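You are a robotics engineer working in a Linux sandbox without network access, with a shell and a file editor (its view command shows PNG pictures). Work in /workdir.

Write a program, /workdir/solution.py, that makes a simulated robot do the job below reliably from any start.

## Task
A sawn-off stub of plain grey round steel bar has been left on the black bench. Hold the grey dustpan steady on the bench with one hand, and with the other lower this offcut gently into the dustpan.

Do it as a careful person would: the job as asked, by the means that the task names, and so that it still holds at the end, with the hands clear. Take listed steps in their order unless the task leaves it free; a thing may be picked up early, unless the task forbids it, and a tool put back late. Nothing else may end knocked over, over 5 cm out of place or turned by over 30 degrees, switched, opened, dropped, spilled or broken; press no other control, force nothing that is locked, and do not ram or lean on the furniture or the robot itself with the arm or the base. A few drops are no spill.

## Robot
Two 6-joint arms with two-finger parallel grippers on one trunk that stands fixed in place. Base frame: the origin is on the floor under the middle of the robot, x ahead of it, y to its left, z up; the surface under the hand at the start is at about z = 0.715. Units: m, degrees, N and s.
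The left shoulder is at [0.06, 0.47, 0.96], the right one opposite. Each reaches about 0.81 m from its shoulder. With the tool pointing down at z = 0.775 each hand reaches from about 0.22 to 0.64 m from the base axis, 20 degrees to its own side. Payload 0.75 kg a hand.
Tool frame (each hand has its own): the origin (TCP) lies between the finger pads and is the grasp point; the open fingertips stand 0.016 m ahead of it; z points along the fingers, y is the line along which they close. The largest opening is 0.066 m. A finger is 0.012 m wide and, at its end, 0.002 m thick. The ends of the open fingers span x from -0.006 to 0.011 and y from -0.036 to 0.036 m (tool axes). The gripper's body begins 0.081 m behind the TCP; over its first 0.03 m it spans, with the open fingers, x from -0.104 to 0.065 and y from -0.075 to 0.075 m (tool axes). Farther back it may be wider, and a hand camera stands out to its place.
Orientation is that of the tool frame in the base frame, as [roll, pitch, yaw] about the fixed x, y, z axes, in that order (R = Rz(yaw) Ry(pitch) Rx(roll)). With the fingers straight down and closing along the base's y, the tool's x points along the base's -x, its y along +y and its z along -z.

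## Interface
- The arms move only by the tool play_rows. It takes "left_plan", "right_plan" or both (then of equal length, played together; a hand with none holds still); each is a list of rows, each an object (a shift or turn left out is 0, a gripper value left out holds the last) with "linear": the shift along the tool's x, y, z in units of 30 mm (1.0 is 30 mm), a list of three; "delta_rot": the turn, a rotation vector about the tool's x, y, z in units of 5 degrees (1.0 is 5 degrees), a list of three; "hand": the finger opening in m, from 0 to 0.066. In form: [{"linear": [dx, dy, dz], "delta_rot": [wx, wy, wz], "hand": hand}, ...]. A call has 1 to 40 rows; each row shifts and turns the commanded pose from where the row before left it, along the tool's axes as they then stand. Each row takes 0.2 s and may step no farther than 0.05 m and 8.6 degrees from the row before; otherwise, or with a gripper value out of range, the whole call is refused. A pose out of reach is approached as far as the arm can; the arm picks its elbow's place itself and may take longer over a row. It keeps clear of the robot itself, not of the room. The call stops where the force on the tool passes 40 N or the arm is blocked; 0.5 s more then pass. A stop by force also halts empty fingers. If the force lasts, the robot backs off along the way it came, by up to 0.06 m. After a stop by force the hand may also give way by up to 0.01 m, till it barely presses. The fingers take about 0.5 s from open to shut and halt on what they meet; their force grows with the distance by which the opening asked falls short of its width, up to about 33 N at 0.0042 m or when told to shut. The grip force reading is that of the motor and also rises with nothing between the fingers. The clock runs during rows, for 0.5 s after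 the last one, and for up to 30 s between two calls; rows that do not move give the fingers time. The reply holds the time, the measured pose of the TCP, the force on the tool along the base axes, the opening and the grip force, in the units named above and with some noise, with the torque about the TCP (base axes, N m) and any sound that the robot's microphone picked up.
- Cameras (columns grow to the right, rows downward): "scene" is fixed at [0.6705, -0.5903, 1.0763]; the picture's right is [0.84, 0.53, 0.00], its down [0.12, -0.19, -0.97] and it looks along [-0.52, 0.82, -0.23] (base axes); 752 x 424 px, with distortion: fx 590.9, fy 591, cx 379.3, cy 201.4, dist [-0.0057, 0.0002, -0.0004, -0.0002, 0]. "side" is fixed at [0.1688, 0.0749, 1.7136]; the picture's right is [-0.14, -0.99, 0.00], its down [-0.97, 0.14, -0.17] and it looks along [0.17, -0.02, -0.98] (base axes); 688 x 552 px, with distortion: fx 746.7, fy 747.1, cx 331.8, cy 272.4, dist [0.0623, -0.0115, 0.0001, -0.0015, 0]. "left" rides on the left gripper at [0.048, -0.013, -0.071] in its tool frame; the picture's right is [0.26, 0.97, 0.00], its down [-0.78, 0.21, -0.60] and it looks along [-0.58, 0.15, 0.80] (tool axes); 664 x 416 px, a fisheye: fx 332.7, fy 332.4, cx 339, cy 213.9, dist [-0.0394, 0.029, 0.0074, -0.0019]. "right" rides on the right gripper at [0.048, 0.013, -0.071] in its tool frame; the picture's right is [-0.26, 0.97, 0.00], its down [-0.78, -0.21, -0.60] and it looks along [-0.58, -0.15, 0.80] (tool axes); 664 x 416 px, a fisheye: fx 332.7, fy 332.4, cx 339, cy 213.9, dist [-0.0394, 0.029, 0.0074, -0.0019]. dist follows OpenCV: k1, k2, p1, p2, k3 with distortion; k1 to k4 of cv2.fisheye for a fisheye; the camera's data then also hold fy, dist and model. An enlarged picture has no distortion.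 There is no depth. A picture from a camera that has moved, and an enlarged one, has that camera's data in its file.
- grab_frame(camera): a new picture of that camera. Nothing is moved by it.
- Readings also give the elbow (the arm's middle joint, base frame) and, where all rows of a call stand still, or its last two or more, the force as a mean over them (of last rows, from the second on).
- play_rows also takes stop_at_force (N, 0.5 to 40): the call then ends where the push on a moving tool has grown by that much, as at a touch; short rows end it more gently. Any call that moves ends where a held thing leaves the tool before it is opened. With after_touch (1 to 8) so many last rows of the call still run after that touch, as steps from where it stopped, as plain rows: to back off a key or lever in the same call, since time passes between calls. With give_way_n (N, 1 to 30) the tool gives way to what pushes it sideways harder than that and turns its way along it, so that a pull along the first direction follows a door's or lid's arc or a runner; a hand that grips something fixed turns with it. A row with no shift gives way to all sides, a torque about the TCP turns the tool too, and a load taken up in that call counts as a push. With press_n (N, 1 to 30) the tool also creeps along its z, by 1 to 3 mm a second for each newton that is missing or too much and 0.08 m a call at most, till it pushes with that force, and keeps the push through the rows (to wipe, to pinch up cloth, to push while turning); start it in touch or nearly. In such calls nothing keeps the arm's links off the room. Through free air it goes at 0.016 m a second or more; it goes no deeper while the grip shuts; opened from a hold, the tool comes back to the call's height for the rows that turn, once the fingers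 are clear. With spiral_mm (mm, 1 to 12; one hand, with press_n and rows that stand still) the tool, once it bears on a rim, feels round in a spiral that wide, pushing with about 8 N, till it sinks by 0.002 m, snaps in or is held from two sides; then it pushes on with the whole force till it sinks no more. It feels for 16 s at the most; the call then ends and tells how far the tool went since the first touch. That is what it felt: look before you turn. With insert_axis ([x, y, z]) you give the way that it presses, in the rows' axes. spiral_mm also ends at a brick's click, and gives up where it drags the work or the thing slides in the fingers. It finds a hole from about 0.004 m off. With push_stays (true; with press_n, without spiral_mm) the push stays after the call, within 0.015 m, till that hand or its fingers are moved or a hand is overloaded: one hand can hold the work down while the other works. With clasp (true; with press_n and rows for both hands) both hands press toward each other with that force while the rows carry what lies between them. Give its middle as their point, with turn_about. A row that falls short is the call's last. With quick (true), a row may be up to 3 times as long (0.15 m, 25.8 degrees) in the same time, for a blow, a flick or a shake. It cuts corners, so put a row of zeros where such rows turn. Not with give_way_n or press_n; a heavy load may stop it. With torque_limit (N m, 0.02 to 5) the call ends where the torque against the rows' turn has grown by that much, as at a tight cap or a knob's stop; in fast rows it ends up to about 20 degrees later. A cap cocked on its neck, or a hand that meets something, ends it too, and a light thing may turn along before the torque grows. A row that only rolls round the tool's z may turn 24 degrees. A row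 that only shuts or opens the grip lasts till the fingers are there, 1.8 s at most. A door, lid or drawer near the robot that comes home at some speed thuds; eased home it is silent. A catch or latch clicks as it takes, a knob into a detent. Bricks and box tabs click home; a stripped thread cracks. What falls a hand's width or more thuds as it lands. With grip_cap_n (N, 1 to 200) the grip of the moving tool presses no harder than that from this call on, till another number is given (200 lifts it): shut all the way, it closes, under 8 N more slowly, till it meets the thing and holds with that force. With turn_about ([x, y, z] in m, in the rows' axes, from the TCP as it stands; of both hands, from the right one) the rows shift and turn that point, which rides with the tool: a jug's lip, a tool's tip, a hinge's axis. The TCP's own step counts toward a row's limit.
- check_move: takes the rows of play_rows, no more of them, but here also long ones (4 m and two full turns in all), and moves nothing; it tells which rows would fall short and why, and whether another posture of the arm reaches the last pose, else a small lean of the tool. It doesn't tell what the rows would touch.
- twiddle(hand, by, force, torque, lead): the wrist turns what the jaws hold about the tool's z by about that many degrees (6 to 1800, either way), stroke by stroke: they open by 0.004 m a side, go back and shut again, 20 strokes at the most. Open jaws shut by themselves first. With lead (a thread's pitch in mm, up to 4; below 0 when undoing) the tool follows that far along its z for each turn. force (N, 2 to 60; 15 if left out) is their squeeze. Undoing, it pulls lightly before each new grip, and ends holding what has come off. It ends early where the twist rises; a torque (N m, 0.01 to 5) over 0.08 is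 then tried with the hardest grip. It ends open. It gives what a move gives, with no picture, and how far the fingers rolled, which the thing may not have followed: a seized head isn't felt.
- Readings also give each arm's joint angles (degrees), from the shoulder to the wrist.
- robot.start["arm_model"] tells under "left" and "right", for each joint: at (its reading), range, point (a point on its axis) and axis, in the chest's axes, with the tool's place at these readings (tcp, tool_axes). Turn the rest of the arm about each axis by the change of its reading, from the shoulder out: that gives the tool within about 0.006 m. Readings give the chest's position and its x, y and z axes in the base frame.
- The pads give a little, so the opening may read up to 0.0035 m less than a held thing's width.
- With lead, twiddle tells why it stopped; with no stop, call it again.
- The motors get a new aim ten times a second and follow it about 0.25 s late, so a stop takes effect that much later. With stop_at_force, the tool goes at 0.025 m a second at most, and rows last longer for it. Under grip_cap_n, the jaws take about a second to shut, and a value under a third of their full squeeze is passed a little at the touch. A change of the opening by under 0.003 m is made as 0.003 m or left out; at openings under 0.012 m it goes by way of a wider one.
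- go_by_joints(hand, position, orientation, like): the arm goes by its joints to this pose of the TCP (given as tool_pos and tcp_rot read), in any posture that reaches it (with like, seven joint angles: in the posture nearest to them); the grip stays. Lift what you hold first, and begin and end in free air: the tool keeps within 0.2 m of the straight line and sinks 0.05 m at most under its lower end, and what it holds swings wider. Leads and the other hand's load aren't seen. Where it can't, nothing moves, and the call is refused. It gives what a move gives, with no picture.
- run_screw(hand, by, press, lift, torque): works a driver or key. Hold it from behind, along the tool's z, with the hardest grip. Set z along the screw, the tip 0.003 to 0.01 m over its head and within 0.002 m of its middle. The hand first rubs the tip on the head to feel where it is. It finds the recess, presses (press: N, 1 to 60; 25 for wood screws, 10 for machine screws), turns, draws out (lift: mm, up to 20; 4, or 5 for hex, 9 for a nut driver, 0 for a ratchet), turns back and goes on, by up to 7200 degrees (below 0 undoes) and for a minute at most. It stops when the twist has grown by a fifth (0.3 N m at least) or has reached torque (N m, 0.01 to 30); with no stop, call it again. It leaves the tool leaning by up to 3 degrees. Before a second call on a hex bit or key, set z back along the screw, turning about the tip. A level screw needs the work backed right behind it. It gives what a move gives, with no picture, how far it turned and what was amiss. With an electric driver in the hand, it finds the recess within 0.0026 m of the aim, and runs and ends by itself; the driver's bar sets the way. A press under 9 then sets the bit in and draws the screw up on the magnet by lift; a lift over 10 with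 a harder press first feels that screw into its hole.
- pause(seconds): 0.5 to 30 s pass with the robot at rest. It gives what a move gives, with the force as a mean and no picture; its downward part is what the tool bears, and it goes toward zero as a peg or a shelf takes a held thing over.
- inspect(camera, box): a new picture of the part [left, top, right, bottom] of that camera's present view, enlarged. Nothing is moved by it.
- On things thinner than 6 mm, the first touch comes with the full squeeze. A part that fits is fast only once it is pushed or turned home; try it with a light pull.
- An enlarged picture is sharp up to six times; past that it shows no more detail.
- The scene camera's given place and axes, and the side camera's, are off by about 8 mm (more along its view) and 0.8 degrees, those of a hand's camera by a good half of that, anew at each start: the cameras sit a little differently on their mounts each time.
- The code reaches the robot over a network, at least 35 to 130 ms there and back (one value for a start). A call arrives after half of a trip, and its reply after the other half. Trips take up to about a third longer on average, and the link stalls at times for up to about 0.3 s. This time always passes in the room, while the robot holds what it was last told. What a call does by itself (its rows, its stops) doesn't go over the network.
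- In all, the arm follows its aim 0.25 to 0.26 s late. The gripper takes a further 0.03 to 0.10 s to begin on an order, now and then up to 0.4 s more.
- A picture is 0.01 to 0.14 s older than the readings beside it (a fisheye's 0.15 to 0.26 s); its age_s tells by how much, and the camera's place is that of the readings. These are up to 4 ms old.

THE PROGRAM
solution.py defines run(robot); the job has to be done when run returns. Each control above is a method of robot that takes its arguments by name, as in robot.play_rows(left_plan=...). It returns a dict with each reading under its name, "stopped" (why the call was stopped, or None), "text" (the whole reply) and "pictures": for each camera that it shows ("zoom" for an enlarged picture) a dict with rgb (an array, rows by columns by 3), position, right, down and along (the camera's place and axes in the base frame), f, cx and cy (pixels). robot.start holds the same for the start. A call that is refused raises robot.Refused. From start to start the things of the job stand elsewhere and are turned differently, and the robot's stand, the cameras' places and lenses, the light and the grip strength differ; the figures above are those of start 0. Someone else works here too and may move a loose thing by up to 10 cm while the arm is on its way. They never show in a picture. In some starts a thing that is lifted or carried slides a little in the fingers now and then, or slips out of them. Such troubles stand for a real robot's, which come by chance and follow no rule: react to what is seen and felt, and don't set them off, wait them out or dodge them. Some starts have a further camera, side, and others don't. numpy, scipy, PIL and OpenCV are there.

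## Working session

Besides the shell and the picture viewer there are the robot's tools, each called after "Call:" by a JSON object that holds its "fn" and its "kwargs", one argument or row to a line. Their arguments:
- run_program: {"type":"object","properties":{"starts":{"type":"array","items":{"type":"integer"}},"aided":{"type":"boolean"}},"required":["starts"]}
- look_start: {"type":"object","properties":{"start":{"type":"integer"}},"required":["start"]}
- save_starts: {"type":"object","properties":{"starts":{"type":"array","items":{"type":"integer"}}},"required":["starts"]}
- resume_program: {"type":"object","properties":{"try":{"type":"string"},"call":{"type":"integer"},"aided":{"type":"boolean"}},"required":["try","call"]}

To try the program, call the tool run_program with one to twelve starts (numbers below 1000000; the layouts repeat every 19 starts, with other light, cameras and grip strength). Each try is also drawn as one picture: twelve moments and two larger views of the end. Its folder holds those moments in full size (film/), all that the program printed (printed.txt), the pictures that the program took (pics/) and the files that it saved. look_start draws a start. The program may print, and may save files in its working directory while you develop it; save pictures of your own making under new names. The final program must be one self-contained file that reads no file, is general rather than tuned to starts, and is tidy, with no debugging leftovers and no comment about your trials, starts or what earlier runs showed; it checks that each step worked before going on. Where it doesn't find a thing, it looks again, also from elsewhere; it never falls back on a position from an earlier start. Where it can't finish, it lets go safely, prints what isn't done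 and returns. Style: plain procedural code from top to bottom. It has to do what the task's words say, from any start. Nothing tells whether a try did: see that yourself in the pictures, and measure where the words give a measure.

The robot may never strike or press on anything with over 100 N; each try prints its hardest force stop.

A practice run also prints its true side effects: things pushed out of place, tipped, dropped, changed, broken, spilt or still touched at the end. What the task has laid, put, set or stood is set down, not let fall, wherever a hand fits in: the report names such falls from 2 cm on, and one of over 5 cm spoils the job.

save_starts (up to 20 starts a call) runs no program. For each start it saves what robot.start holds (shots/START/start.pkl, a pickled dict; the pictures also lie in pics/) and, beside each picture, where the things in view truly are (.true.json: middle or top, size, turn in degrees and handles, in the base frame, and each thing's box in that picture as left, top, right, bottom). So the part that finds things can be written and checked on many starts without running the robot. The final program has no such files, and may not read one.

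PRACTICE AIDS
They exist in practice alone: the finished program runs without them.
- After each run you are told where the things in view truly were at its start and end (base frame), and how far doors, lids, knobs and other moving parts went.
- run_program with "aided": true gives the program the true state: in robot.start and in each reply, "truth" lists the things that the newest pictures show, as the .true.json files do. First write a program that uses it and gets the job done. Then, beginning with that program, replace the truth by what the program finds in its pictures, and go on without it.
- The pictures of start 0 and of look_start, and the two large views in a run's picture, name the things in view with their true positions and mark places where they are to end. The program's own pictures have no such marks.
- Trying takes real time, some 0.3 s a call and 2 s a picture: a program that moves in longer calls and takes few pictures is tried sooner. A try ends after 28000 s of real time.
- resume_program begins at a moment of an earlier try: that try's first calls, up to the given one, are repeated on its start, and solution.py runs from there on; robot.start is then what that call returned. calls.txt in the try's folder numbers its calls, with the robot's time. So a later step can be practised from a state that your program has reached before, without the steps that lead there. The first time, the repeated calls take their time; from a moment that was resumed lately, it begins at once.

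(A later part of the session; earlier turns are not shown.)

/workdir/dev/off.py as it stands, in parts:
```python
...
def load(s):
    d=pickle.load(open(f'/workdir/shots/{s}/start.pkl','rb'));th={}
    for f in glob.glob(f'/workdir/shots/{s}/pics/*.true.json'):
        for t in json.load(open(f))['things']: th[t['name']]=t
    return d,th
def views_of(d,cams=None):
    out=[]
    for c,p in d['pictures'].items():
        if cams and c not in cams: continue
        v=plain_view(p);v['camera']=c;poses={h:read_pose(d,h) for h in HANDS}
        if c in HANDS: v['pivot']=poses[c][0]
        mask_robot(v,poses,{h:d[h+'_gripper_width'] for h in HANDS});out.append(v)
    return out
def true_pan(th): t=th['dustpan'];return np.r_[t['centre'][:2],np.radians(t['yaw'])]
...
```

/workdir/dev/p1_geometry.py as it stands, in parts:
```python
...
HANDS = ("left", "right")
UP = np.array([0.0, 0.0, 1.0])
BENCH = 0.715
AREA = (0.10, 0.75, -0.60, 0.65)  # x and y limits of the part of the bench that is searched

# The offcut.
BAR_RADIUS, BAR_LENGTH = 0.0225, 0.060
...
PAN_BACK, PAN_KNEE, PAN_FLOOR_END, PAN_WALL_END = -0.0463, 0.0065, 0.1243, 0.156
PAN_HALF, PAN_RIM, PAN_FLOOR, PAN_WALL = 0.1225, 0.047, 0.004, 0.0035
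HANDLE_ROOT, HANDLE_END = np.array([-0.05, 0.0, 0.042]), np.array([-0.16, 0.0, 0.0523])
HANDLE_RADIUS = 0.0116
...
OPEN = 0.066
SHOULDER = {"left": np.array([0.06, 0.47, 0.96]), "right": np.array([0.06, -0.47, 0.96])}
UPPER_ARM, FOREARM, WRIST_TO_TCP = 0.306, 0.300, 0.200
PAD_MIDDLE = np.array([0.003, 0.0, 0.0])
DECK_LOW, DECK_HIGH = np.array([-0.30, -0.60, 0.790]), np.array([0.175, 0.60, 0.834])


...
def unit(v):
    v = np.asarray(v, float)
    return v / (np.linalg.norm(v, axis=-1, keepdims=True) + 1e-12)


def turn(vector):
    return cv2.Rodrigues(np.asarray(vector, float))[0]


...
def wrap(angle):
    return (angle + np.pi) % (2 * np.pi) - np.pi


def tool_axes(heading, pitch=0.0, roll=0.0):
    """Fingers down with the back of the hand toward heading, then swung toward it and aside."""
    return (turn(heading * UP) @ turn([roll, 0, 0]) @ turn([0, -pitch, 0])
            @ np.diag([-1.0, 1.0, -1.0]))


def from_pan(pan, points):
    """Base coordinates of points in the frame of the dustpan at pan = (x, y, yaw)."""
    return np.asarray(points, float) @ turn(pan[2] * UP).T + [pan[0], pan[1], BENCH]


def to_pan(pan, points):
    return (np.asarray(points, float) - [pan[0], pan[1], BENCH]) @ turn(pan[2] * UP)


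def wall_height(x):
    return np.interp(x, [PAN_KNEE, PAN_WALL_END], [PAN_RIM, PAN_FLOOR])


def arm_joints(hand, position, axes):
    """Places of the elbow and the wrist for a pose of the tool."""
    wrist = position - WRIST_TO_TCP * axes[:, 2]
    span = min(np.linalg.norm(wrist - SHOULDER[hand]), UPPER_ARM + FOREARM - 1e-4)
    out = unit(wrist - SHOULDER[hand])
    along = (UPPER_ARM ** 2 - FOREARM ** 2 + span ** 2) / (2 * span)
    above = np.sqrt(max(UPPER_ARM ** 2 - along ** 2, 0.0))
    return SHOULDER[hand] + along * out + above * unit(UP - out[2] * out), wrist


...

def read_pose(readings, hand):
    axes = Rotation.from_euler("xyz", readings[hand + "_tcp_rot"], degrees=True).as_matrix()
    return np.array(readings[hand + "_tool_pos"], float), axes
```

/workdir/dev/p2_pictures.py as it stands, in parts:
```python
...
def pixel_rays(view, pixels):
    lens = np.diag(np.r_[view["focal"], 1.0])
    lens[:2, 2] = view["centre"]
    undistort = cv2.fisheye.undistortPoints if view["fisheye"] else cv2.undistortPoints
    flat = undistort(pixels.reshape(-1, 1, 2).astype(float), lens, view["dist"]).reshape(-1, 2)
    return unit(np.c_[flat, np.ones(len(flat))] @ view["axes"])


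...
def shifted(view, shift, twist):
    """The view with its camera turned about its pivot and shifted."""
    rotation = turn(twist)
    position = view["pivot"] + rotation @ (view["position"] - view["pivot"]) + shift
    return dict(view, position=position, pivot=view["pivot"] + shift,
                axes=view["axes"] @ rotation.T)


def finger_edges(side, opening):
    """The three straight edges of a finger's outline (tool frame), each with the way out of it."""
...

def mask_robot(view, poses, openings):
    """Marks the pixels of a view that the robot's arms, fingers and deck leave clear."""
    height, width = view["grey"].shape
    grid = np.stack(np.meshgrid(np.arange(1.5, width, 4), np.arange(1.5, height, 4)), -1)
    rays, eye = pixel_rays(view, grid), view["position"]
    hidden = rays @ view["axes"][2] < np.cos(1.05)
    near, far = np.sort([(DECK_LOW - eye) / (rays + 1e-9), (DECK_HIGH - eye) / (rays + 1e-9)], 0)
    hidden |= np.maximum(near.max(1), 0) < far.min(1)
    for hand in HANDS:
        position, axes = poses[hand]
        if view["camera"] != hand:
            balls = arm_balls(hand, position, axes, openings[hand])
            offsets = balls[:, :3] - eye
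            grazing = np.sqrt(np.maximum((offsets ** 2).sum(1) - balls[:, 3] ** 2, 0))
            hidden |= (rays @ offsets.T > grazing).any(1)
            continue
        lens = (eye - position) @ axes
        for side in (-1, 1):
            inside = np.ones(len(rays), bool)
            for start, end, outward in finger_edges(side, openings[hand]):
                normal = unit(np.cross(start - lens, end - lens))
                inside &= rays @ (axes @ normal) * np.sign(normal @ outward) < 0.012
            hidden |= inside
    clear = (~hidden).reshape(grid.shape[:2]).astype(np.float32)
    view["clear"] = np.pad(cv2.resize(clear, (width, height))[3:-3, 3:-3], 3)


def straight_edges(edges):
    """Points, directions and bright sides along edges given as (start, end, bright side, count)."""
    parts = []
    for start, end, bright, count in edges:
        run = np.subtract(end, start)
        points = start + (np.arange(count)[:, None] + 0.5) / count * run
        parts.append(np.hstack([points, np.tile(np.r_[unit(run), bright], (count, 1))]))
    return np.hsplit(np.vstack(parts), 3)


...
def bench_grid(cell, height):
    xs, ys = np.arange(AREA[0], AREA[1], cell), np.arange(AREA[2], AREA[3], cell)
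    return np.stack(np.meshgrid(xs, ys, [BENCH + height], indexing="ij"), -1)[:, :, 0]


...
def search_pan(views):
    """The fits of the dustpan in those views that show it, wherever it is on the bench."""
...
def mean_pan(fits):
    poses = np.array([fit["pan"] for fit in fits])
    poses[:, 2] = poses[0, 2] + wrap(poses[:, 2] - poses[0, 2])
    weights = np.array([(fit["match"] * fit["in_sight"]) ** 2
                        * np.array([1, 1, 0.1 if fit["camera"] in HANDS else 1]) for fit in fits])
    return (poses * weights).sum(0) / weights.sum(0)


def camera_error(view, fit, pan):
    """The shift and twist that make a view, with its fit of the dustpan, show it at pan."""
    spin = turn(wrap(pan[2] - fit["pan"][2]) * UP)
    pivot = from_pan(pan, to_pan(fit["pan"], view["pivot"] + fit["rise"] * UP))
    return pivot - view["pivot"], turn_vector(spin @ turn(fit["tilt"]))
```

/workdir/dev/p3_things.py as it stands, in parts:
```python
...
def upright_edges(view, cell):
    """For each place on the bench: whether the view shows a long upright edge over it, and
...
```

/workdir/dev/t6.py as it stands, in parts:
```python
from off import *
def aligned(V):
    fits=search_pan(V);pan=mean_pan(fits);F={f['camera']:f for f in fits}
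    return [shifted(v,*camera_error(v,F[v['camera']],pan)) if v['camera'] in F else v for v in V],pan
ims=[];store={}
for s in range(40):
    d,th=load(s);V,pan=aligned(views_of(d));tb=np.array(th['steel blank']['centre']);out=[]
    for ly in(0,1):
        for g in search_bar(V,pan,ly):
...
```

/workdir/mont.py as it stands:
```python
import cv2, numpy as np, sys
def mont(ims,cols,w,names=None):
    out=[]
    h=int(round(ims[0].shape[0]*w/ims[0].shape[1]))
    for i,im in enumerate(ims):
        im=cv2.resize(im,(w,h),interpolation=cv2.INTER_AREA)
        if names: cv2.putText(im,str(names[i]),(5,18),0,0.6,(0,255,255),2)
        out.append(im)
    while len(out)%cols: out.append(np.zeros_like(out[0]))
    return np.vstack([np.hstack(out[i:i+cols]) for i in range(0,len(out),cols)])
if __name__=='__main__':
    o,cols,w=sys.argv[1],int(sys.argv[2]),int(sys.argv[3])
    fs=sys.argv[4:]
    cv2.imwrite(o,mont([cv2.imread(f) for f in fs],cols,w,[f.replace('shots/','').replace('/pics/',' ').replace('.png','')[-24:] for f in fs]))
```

View /workdir/v/b.jpg

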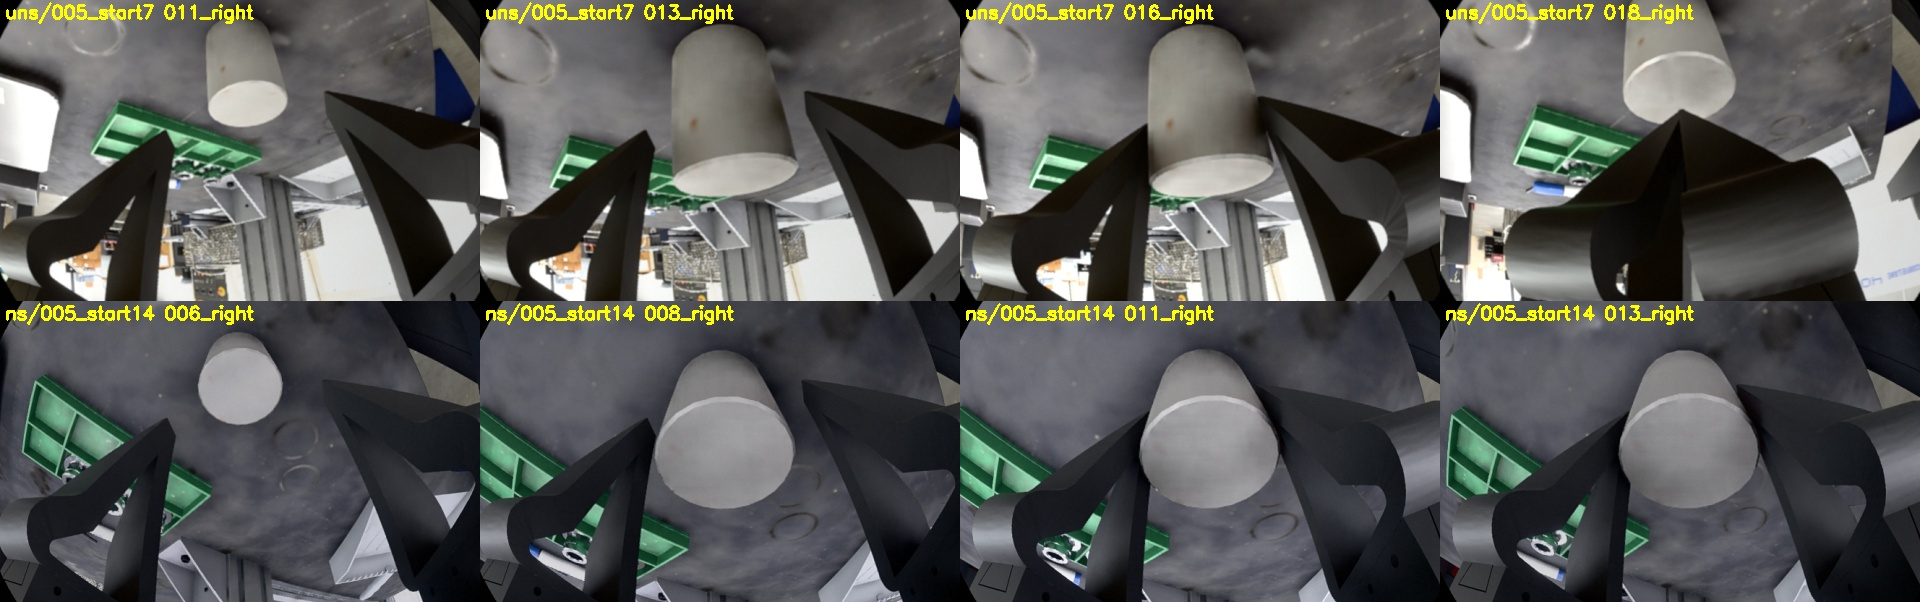

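```bash
cd /workdir/dev
python3 - <<'E'
import re
s=open('p1_geometry.py').read()
a=s.index('def tool_axes');b=s.index('def from_pan')
s=s[:a]+'''def tool_axes(poses):
    """The tool's axes in poses (x, y, z, heading, pitch, roll): the fingers point down with the
    back of the hand toward the heading, and then swing toward it by pitch and aside by roll."""
    angles = np.reshape(poses, (-1, 6))[:, [3, 5, 4]] * [1, 1, -1]
    axes = Rotation.from_euler("ZXY", angles).as_matrix() * [-1, 1, -1]
    return axes.reshape(np.shape(poses)[:-1] + (3, 3))


def make_pose(hand, position, axes):
    heading, roll, pitch = Rotation.from_matrix(axes * [-1, 1, -1]).as_euler("ZXY")
    return unwound(hand, np.r_[position, heading, -pitch, roll])


def bearing(hand, points):
    return np.arctan2(points[..., 1] - SHOULDER[hand][1], points[..., 0] - SHOULDER[hand][0])


def unwound(hand, poses):
    """The poses with their headings within half a turn of the way that the arm points."""
    poses = np.array(poses, float)
    poses[..., 3] = bearing(hand, poses) + wrap(poses[..., 3] - bearing(hand, poses))
    return poses


def moved(poses, shift):
    poses = np.array(poses, float)
    poses[..., :3] += shift
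    return poses


def backed(poses, distance):
    return moved(poses, -distance * tool_axes(poses)[..., 2])


'''+s[b:]
a=s.index('def arm_joints');b=s.index('def read_pose')
s=s[:a]+'''def arm_joints(hand, poses):
    """Places of the elbow and the wrist for poses of the tool."""
    wrist = poses[..., :3] - WRIST_TO_TCP * tool_axes(poses)[..., 2]
    span = np.linalg.norm(wrist - SHOULDER[hand], axis=-1, keepdims=True)
    out = (wrist - SHOULDER[hand]) / span
    along = (UPPER_ARM ** 2 - FOREARM ** 2 + span ** 2) / (2 * span)
    above = np.sqrt(np.maximum(UPPER_ARM ** 2 - along ** 2, 0.0))
    return SHOULDER[hand] + along * out + above * unit(UP - out[..., 2:] * out), wrist


def arm_balls(hand, poses, opening=OPEN):
    """Middles of the balls that cover an arm; their radii are ARM_RADII."""
    fingers = [(x, side * (opening / 2 + y), z) for side in (-1, 1)
               for x, y, z in ((0.004, 0.003, 0.006), (0.002, 0.010, -0.020), (0.0, 0.018, -0.050))]
    camera = (0.050, -0.013 * np.sign(SHOULDER[hand][1]), -0.076)
    body = [(0.0, 0.043, -0.088), (0.0, -0.043, -0.088), (0.0, 0.0, -0.098), camera,
            (-0.045, 0.0, -0.120), (-0.085, 0.0, -0.118), (0.0, 0.0, -0.130), (0.0, 0.0, -0.165)]
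    tool = np.array(fingers + body) @ np.swapaxes(tool_axes(poses), -1, -2) + poses[..., None, :3]
    elbow, wrist = (joint[..., None, :] for joint in arm_joints(hand, poses))
    steps = np.arange(7)[:, None] / 7
    return np.concatenate([tool, wrist + steps * (elbow - wrist),
                           elbow + steps * (SHOULDER[hand] - elbow)], -2)


'''+s[b:]
s=s.replace('''DECK_LOW, DECK_HIGH = np.array([-0.30, -0.60, 0.790]), np.array([0.175, 0.60, 0.834])
''','''DECK_LOW, DECK_HIGH = np.array([-0.30, -0.60, 0.780]), np.array([0.172, 0.60, 0.834])
ARM_RADII = np.array([0.010, 0.017, 0.024] * 2  # fingers
                     + [0.033, 0.033, 0.036, 0.017, 0.025, 0.033, 0.038, 0.038]  # gripper
                     + [0.044] * 3 + [0.032] * 4 + [0.055] * 2 + [0.035] * 5)  # arm
FINGER_BALLS = 6
''').replace('PAD_MIDDLE = np.array([0.003, 0.0, 0.0])','PAD_MIDDLE = np.array([0.004, 0.0, 0.005])')
open('p1_geometry.py','w').write(s)

s=open('p2_pictures.py').read()
a=s.index('def mask_robot');b=s.index('def straight_edges')
s=s[:a]+'''def mask_robot(view, poses, openings, load):
    """Marks the pixels of a view that the robot's arms, fingers, deck and load leave clear."""
    height, width = view["grey"].shape
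    grid = np.stack(np.meshgrid(np.arange(1.5, width, 4), np.arange(1.5, height, 4)), -1)
    rays, eye = pixel_rays(view, grid), view["position"]
    hidden = rays @ view["axes"][2] < np.cos(1.05)
    near, far = np.sort([(DECK_LOW - eye) / (rays + 1e-9), (DECK_HIGH - eye) / (rays + 1e-9)], 0)
    hidden |= np.maximum(near.max(1), 0) < far.min(1)
    balls = [(load, np.full(len(load), 0.027))]
    for hand in HANDS:
        if view["camera"] != hand:
            balls.append((arm_balls(hand, poses[hand], openings[hand]), ARM_RADII))
            continue
        axes = tool_axes(poses[hand])
        lens = (eye - poses[hand][:3]) @ axes
        for side in (-1, 1):
            inside = np.ones(len(rays), bool)
            for start, end, outward in finger_edges(side, openings[hand]):
                normal = unit(np.cross(start - lens, end - lens))
                inside &= rays @ (axes @ normal) * np.sign(normal @ outward) < 0.012
            hidden |= inside
    for middles, radii in balls:
        grazing = np.sqrt(np.maximum(((middles - eye) ** 2).sum(1) - radii ** 2, 0))
        hidden |= (rays @ (middles - eye).T > grazing).any(1)
    clear = (~hidden).reshape(grid.shape[:2]).astype(np.float32)
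    view["clear"] = np.pad(cv2.resize(clear, (width, height))[3:-3, 3:-3], 3)


'''+s[b:]
open('p2_pictures.py','w').write(s)

s=open('p3_things.py').read()
s=s.replace('''              for fit in fits]
    return groups
''','''              for fit in fits]
    group = max(groups, key=bar_evidence, default=[])
    if bar_evidence(group) < 0.15:
        return None
    middle = np.mean([fit["middle"] for fit in group], 0)
    axis = unit(max(group, key=lambda fit: fit["match"])["axis"] * [1, 1, 0]) if lying else UP
    return {"middle": np.r_[middle[:2], places[0, 0, 2]], "axis": axis,
            "evidence": bar_evidence(group)}


def bar_evidence(fits):
    return sum((fit["match"] - 0.5) * fit["in_sight"] for fit in fits)
''')
s+='''def find_tall(views):
    """A map of the distance to the nearest tall thing, as two or more views agree on it."""
    agree, deny = 0, False
    for view in views:
        lined, seen = upright_edges(view, MAP_CELL)
        distance = ndimage.distance_transform_edt(~lined) * MAP_CELL if lined.any() else 1.0
        agree = agree + (distance < 0.011)
        deny = deny | (ndimage.binary_erosion(seen, iterations=4) & (distance > 0.035))
    patches, count = ndimage.label((agree >= 2) & ~deny)
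    large = np.bincount(patches.ravel()) * MAP_CELL ** 2 > 0.0015
    tall = large[patches] & (patches > 0) & (bench_grid(MAP_CELL, 0)[..., 0] > DECK_HIGH[0] + 0.08)
    if not tall.any():
        return np.ones(tall.shape)
    return ndimage.distance_transform_edt(~tall) * MAP_CELL


def map_value(grid, points):
    cells = np.round((points[..., :2] - [AREA[0], AREA[2]]) / MAP_CELL).astype(int)
    cells = np.clip(cells, 0, np.array(grid.shape) - 1)
    return grid[cells[..., 0], cells[..., 1]]


'''
open('p3_things.py','w').write(s)
s=open('p1_geometry.py').read()
s=s.replace("is searched\n","is searched\nMAP_CELL = 0.005\n")
open('p1_geometry.py','w').write(s)
E
cat > p4_plan.py <<'E'
# ---------------------------------------------------------------- choosing poses

def pinch(gap, least, ample):
    """A cost of 0 for an ample gap, rising to 1 at the least one and to BARRED below it."""
    short = np.maximum((ample - gap) / (ample - least), 0)
    return short ** 2 + BARRED * (short > 1)


def angle_about(first, second, axis):
    return np.arctan2((np.cross(first, second) * axis).sum(-1), (first * second).sum(-1))


def joint_cost(hand, poses):
    """How near the poses bring the arm to full stretch, a joint's limit or a straight wrist."""
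    axes = tool_axes(poses)
    elbow, wrist = arm_joints(hand, poses)
    forearm = unit(wrist - elbow)
    hinge = unit(np.cross(forearm, axes[..., 2]))
    bend = np.degrees(angle_about(forearm, axes[..., 2], hinge))
    roll = np.degrees(angle_about(unit(np.cross(UP, wrist - SHOULDER[hand])), hinge, forearm))
    spin = np.degrees(angle_about(hinge, axes[..., 1], axes[..., 2]))
    span = np.linalg.norm(wrist - SHOULDER[hand], axis=-1)
    return (pinch(-span, -0.590, -0.550) + pinch(span, 0.14, 0.20)
            + pinch(elbow[..., 2] - SHOULDER[hand][2], 0.055, 0.075)
            + pinch(bend, 12, 25) + pinch(-bend, -120, -110)
            + pinch(-np.abs(roll), -150, -90) + pinch(-np.abs(spin), -167, -145))


def ball_gap(middles, radii, others, other_radii):
    squares = ((middles ** 2).sum(-1)[..., None] + (others ** 2).sum(-1) - 2 * middles @ others.T)
    return (np.sqrt(np.abs(squares)) - radii[:, None] - other_radii).min((-1, -2))


def pan_balls(pan):
    """Middles and radii of balls along the dustpan's rim and handle."""
    rim = [(x, side * PAN_HALF, wall_height(x) - 0.004) for side in (-1, 1)
           for x in np.linspace(PAN_BACK, PAN_WALL_END, 16)]
    rim += [(PAN_BACK + x, y, PAN_RIM - 0.004) for x in (0.002, 0.012)
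            for y in np.linspace(-0.11, 0.11, 16)]
    handle = np.linspace(HANDLE_ROOT, HANDLE_END, 9)
    return from_pan(pan, np.vstack([rim, handle])), np.repeat([0.004, 0.013], [len(rim), 9])


def room_cost(room, hand, poses, opening=OPEN, at_pan=False):
    """The cost of poses by the joints and by how near the arm comes to what stands about."""
    balls = arm_balls(hand, poses, opening)
    deck = np.linalg.norm(balls - np.clip(balls, DECK_LOW, DECK_HIGH), axis=-1) - ARM_RADII
    tall = map_value(room["tall"], balls) - ARM_RADII
    low = (balls[..., 2] - ARM_RADII - BENCH)[..., FINGER_BALLS:]
    cost = (joint_cost(hand, poses) + pinch(deck.min(-1), 0.004, 0.03)
            + 2 * pinch(tall.min(-1), 0.004, 0.05) + pinch(low.min(-1), 0.035, 0.06))
    if room["pan"] is not None:
        first = FINGER_BALLS if at_pan else 0
        gap = ball_gap(balls[..., first:, :], ARM_RADII[first:], *pan_balls(room["pan"]))
        cost = cost + pinch(gap, 0.002, 0.02)
    return cost


def arms_cost(hand, poses, other_pose, other_opening):
    others = arm_balls(other_hand(hand), other_pose, other_opening)
    return 2 * pinch(ball_gap(arm_balls(hand, poses), ARM_RADII, others, ARM_RADII), 0.012, 0.06)


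def other_hand(hand):
    return HANDS[hand == "left"]


def pads_at(hand, points, angles):
    """Poses with these angles that bring the middle of the finger pads to the points."""
    poses = unwound(hand, np.concatenate(np.broadcast_arrays(points, angles), -1))
    return moved(poses, -tool_axes(poses) @ PAD_MIDDLE)


def pan_holds():
    """Ways to hold the dustpan, in its frame: the pads' place, the hand's angles, the thickness
    that is gripped and a cost. The handle comes first; a side wall serves where it can't."""
    holds = []
    for heading, pitch in itertools.product((0, np.pi), np.radians([-30, -15, 0, 15, 30])):
        for share, roll in itertools.product((0.3, 0.55), np.radians([-30, -15, 0, 15, 30])):
            point = HANDLE_ROOT + share * (HANDLE_END - HANDLE_ROOT)
            holds.append([*point, heading, pitch, roll, 2 * HANDLE_RADIUS,
                          0.5 * pitch ** 2 + 0.7 * roll ** 2 + 0.1 * share])
        for x, side in itertools.product((-0.005, 0.025, 0.055), (-1, 1)):
            holds.append([x, side * (PAN_HALF - PAN_WALL / 2), wall_height(x) - 0.009,
                          heading, pitch, 0, PAN_WALL, 1.0 + 0.5 * pitch ** 2 + 3 * x])
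    return np.array(holds)


def hold_pose(hand, pan, holds):
    return pads_at(hand, from_pan(pan, holds[..., :3]), holds[..., 3:6] + [pan[2], 0, 0])


def is_upright(bar):
    return abs(bar["axis"][2]) > 0.7


def grip_rise(bar):
    """How far above the offcut's middle the pads take it."""
    return 0.010 if is_upright(bar) else 0.0


def pick_pose(hand, bar, angles):
    return pads_at(hand, bar["middle"] + grip_rise(bar) * UP, angles)


def pick_options(room, hand, pitch):
    """Angles of the hand, with this pitch, at which it can take the offcut, and their poses."""
    bar = room["bar"]
    along = np.arctan2(bar["axis"][1], bar["axis"][0])
    headings = np.radians(np.arange(0, 360, 10)) if is_upright(bar) else along + np.array([0, np.pi])
    return pick_pose(hand, bar, np.array([(heading, pitch, 0) for heading in headings]))


def place_options(room, hand, pitch):
    """Poses, with this pitch, that set the offcut on the dustpan's floor, and their costs.
    A lying offcut is laid so that it could roll only toward the side walls."""
    pan, bar = room["pan"], room["bar"]
    height = PAN_FLOOR + grip_rise(bar) + (BAR_LENGTH / 2 if is_upright(bar) else BAR_RADIUS)
    spots = np.array(list(itertools.product(np.linspace(0.01, 0.07, 5),
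                                            np.linspace(-0.06, 0.06, 7), [height])))
    points = from_pan(pan, spots)
    if is_upright(bar):
        headings = bearing(hand, points.mean(0)) + np.radians(np.arange(-140, 141, 20))
    else:
        headings = pan[2] + np.array([0, np.pi])
    angles = np.array([(heading, pitch, 0) for heading in headings])
    off_middle = 0.4 * (((spots[:, :2] - [0.035, 0]) / [0.045, 0.07]) ** 2).sum(1)
    return pads_at(hand, points[:, None], angles).reshape(-1, 6), np.repeat(off_middle, len(angles))


def approaches(poses):
    """The poses together with those just behind and just above them."""
    return np.stack([poses, backed(poses, 0.07), moved(poses, 0.05 * UP)])


def choose_plan(room, carrier, holds):
    """The cheapest way for one hand to hold the dustpan while the carrier brings the offcut."""
    holder = other_hand(carrier)
    hold_poses = hold_pose(holder, room["pan"], holds)
    ways_in = np.stack([hold_poses, backed(hold_poses, 0.07)])
    bar_gap = ball_gap(arm_balls(holder, hold_poses), ARM_RADII, room["bar"]["middle"][None], 0.035)
    hold_costs = (holds[:, 7] + pinch(bar_gap, 0.0, 0.03)
                  + room_cost(room, holder, ways_in, at_pan=True).max(0))
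    best = {"cost": BARRED}
    for pitch in np.radians([0, 10, -10, 18, -18, 25, 32, 38]):
        picks = pick_options(room, carrier, pitch)
        places, place_costs = place_options(room, carrier, pitch)
        pick_costs = room_cost(room, carrier, approaches(picks)).max(0) + 1.5 * pitch ** 2
        place_costs = place_costs + room_cost(room, carrier, approaches(places)).max(0)
        for k in np.argsort(hold_costs):
            hopeful = hold_costs[k] + pick_costs.min() + place_costs < best["cost"]
            if not hopeful.any():
                break
            ends = places[hopeful]
            near_ends = moved(ends, 0.05 * UP + 0.08 * unit(room["bar"]["middle"] - ends[:, :3]))
            beside = [arms_cost(carrier, poses, hold_poses[k], holds[k, 6]).max(0) for poses in
                      (approaches(picks), np.concatenate([approaches(ends), [near_ends]]))]
            costs = (hold_costs[k] + (pick_costs + beside[0])[:, None] + place_costs[hopeful]
                     + beside[1] + 0.1 * (picks[:, None, 3] - ends[:, 3]) ** 2
                     + 0.05 * (ends[:, 3] - bearing(carrier, ends)) ** 2)
            i, j = np.unravel_index(costs.argmin(), costs.shape)
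            if costs[i, j] < best["cost"]:
                spot = to_pan(room["pan"], ends[j, :3] + tool_axes(ends[j]) @ PAD_MIDDLE)
                best = {"cost": costs[i, j], "carrier": carrier, "holder": holder, "hold": holds[k],
                        "pick": picks[i, 3:], "spot": spot, "heading": ends[j, 3]}
    return best


def line(start, end, step=0.03):
    """Poses from just after start to end, no more than a row apart."""
    turning = np.abs(end[3:] - start[3:]).sum() / np.radians(7) * min(0.03 / step, 2)
    count = int(max(np.linalg.norm(end[:3] - start[:3]) / step, turning)) + 1
    return np.linspace(start, end, count + 1)[1:]


E
sed -i 's/^FINGER_BALLS = 6/FINGER_BALLS = 6\n\nBARRED = 100.0  # the cost of a pose that must not be taken/' p1_geometry.py
python3 - <<'E'
s=open('off.py').read()
s=s.replace("poses={h:read_pose(d,h) for h in HANDS}","poses={h:make_pose(h,*read_pose(d,h)) for h in HANDS}").replace("poses[c][0]","poses[c][:3]").replace("for h in HANDS});out","for h in HANDS},np.zeros((0,3)));out")
s+='''def aligned(V):
    fits=search_pan(V);pan=mean_pan(fits);F={f['camera']:f for f in fits}
    return [shifted(v,*camera_error(v,F[v['camera']],pan)) if v['camera'] in F else v for v in V],pan
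def true_post(th):
    t=th['pocket tray'];R=turn(np.radians(t['yaw']+90)*UP);l=(bench_grid(MAP_CELL,0)-t['centre'])@R
    return (l[...,0]>.051)&(l[...,0]<.141)&(l[...,1]>.22)&(l[...,1]<.31)
'''
open('off.py','w').write(s)
E
cat > t7.py <<'E'
from off import *
ims=[]
for s in range(19):
    d,th=load(s);V,pan=aligned(views_of(d));tall=find_tall(V);tp=true_post(th)
    t2=find_tall([v for v in V if v['camera']!='side'])
    im=np.dstack([t2==0,tall==0,tp]).astype('u1')*200;ims.append(np.pad(im[::-1,::-1],((1,1),(1,1),(0,0)),constant_values=255))
    room={'pan':true_pan(th),'bar':{'middle':np.array(th['steel blank']['centre']),'axis':UP},'tall':ndimage.distance_transform_edt(~tp)*MAP_CELL-0.012}
    t=time.time();p=choose_plan(room,'right',pan_holds());q=choose_plan(room,'left',pan_holds())
    if 'hold' not in p: print(s,'none');continue
    print(s,'yaw',th['dustpan']['yaw'],'%.1fs cost %.2f (%.1f)'%(time.time()-t,p['cost'],q['cost']),'hold',p['hold'][:2]*1000,np.degrees(hold_pose('left',room['pan'],p['hold'])[3:]),'pick',np.degrees(p['pick'][:2]),'spot',p['spot'][:2]*1000,round(np.degrees(p['heading'])))
cv2.imwrite('../v/b.jpg',mont(ims,5,280,list(range(20))))
E
python3 t7.py
```

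```text
0 yaw -43.0 1.8s cost 0.95 (100.0) hold [-83.   0.] [-223.    0.   30.] pick [90. 32.] spot [ 40. -40.] 63
1 yaw 72.0 2.5s cost 2.29 (100.0) hold [ 55.  120.8] [ 72. -30.   0.] pick [100.  32.] spot [ 10. -20.] 64
2 yaw -164.0 0.6s cost 0.86 (100.0) hold [-83.   0.] [ 16.   0. -30.] pick [120.  25.] spot [55. 40.] 85
3 yaw -143.0 0.8s cost 0.33 (100.0) hold [-110.5    0. ] [37.  0.  0.] pick [100.  18.] spot [55. 20.] 86
4 yaw 176.0 0.6s cost 1.45 (100.0) hold [-83.   0.] [ -4.   0. -15.] pick [120.  38.] spot [55. 60.] 70
5 yaw 93.0 1.5s cost 1.57 (100.0) hold [  55.  -120.8] [ 93. -15.   0.] pick [90. 25.] spot [25. 20.] 66
6 yaw 68.0 2.5s cost 2.14 (4.9) hold [  55.  -120.8] [ 68. -30.   0.] pick [130.  25.] spot [25. 20.] 64
7 yaw -84.0 0.7s cost 0.57 (100.0) hold [-110.5    0. ] [96.  0.  0.] pick [90. 25.] spot [ 55. -20.] 62
8 yaw -68.0 1.2s cost 0.92 (100.0) hold [-110.5    0. ] [112.   0.   0.] pick [150.  32.] spot [ 55. -40.] 83
9 yaw -97.0 0.6s cost 1.32 (100.0) hold [-83.   0.] [83.  0.  0.] pick [90. 38.] spot [ 70. -40.] 62
10 yaw 113.0 1.7s cost 1.90 (100.0) hold [  25.  -120.8] [113. -15.   0.] pick [90. 32.] spot [40. 60.] 64
11 yaw 152.0 1.1s cost 0.96 (100.0) hold [-110.5    0. ] [-28.  15. -30.] pick [110.  25.] spot [40. 60.] 67
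12 yaw 136.0 1.1s cost 2.44 (100.0) hold [  55.  -120.8] [-44.   0.   0.] pick [120.  38.] spot [25. 40.] 112
13 yaw 128.0 0.8s cost 1.79 (100.0) hold [  25.  -120.8] [-52.  15.   0.] pick [180.  10.] spot [25. 60.] 97
14 yaw -141.0 0.6s cost 0.63 (100.0) hold [-83.   0.] [39.  0.  0.] pick [80. 32.] spot [55. 20.] 68Traceback (most recent call last):
  File "/workdir/dev/t7.py", line 4, in <module>
    d,th=load(s);V,pan=aligned(views_of(d));tall=find_tall(V);tp=true_post(th)
                                                                 ~~~~~~~~~^^^^
  File "/workdir/dev/off.py", line 35, in true_post
    t=th['pocket tray'];R=turn(np.radians(t['yaw']+90)*UP);l=(bench_grid(MAP_CELL,0)-t['centre'])@R
      ~~^^^^^^^^^^^^^^^
KeyError: 'pocket tray'
```

View /workdir/v/b.jpg

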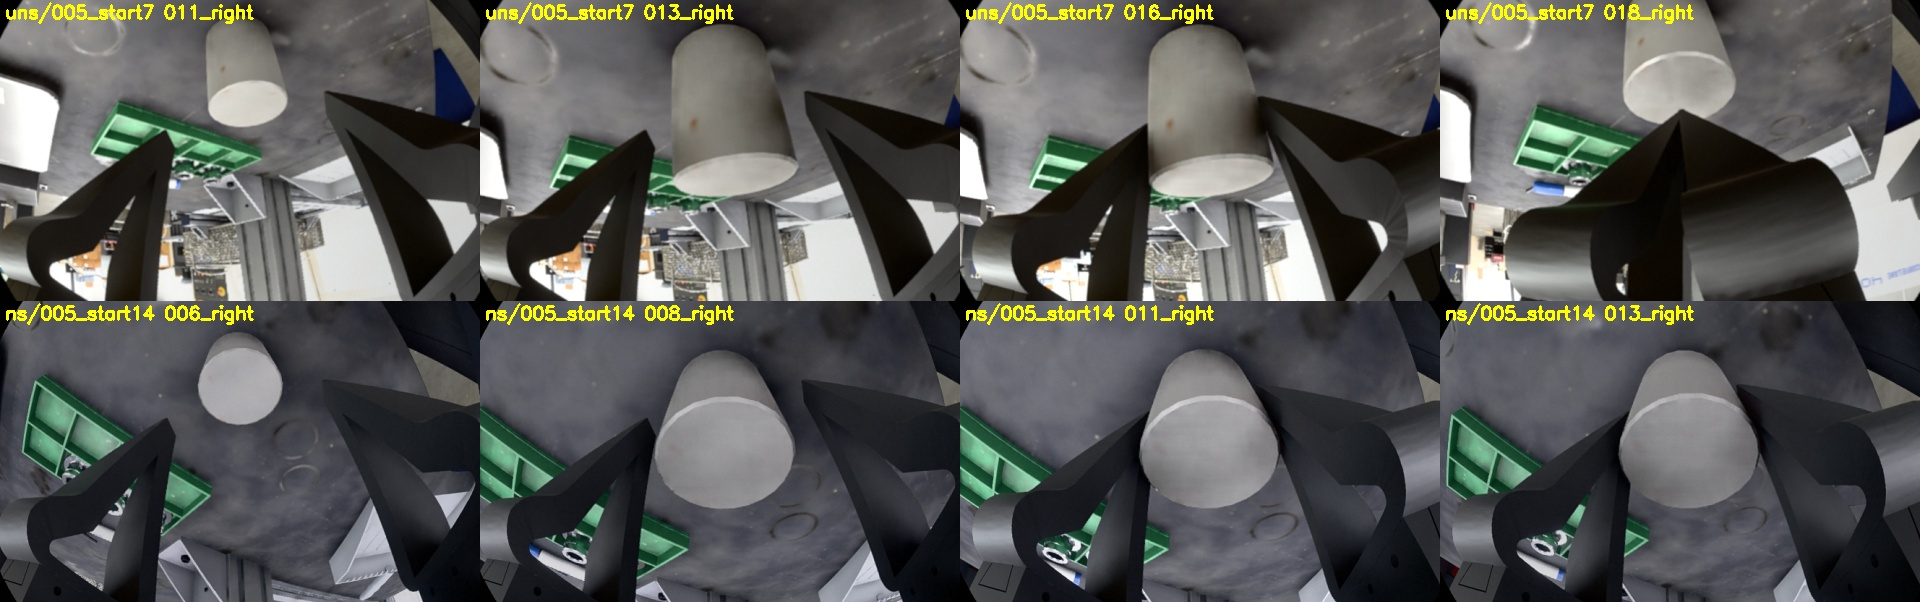

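```bash
cd /workdir/dev && sed -i "s/t=th\['pocket tray'\];/t=th.get('pocket tray',{'yaw':-90,'centre':[0.492,-0.27,0.72]});/" off.py && python3 - <<'E'
s=open('p4_plan.py').read()
s=s.replace('''+ pinch(-np.abs(spin), -167, -145))''','''+ pinch(-np.abs(spin), -167, -145)
            + pinch(-np.degrees(np.abs(poses[..., 3] - bearing(hand, poses))), -170, -155))''')
open('p4_plan.py','w').write(s)
E
python3 t7.py | sed -n '1p;16,19p'
```

```text
0 yaw -43.0 1.9s cost 0.98 (100.0) hold [-83.   0.] [-43.  15. -30.] pick [90. 32.] spot [ 40. -40.] 63
15 yaw 80.0 1.0s cost 2.32 (100.0) hold [  55.  -120.8] [ 80. -30.   0.] pick [80. 32.] spot [25. 40.] 58
16 yaw -76.0 0.7s cost 0.47 (100.0) hold [-110.5    0. ] [104.   0.   0.] pick [100.  25.] spot [ 55. -20.] 84
17 yaw -99.0 0.9s cost 0.79 (100.0) hold [-83.   0.] [81.  0.  0.] pick [150.  32.] spot [ 55. -20.] 83
18 yaw 131.0 0.7s cost 1.71 (100.0) hold [  25.  -120.8] [-49.  15.   0.] pick [100.  25.] spot [40. 60.] 78
```

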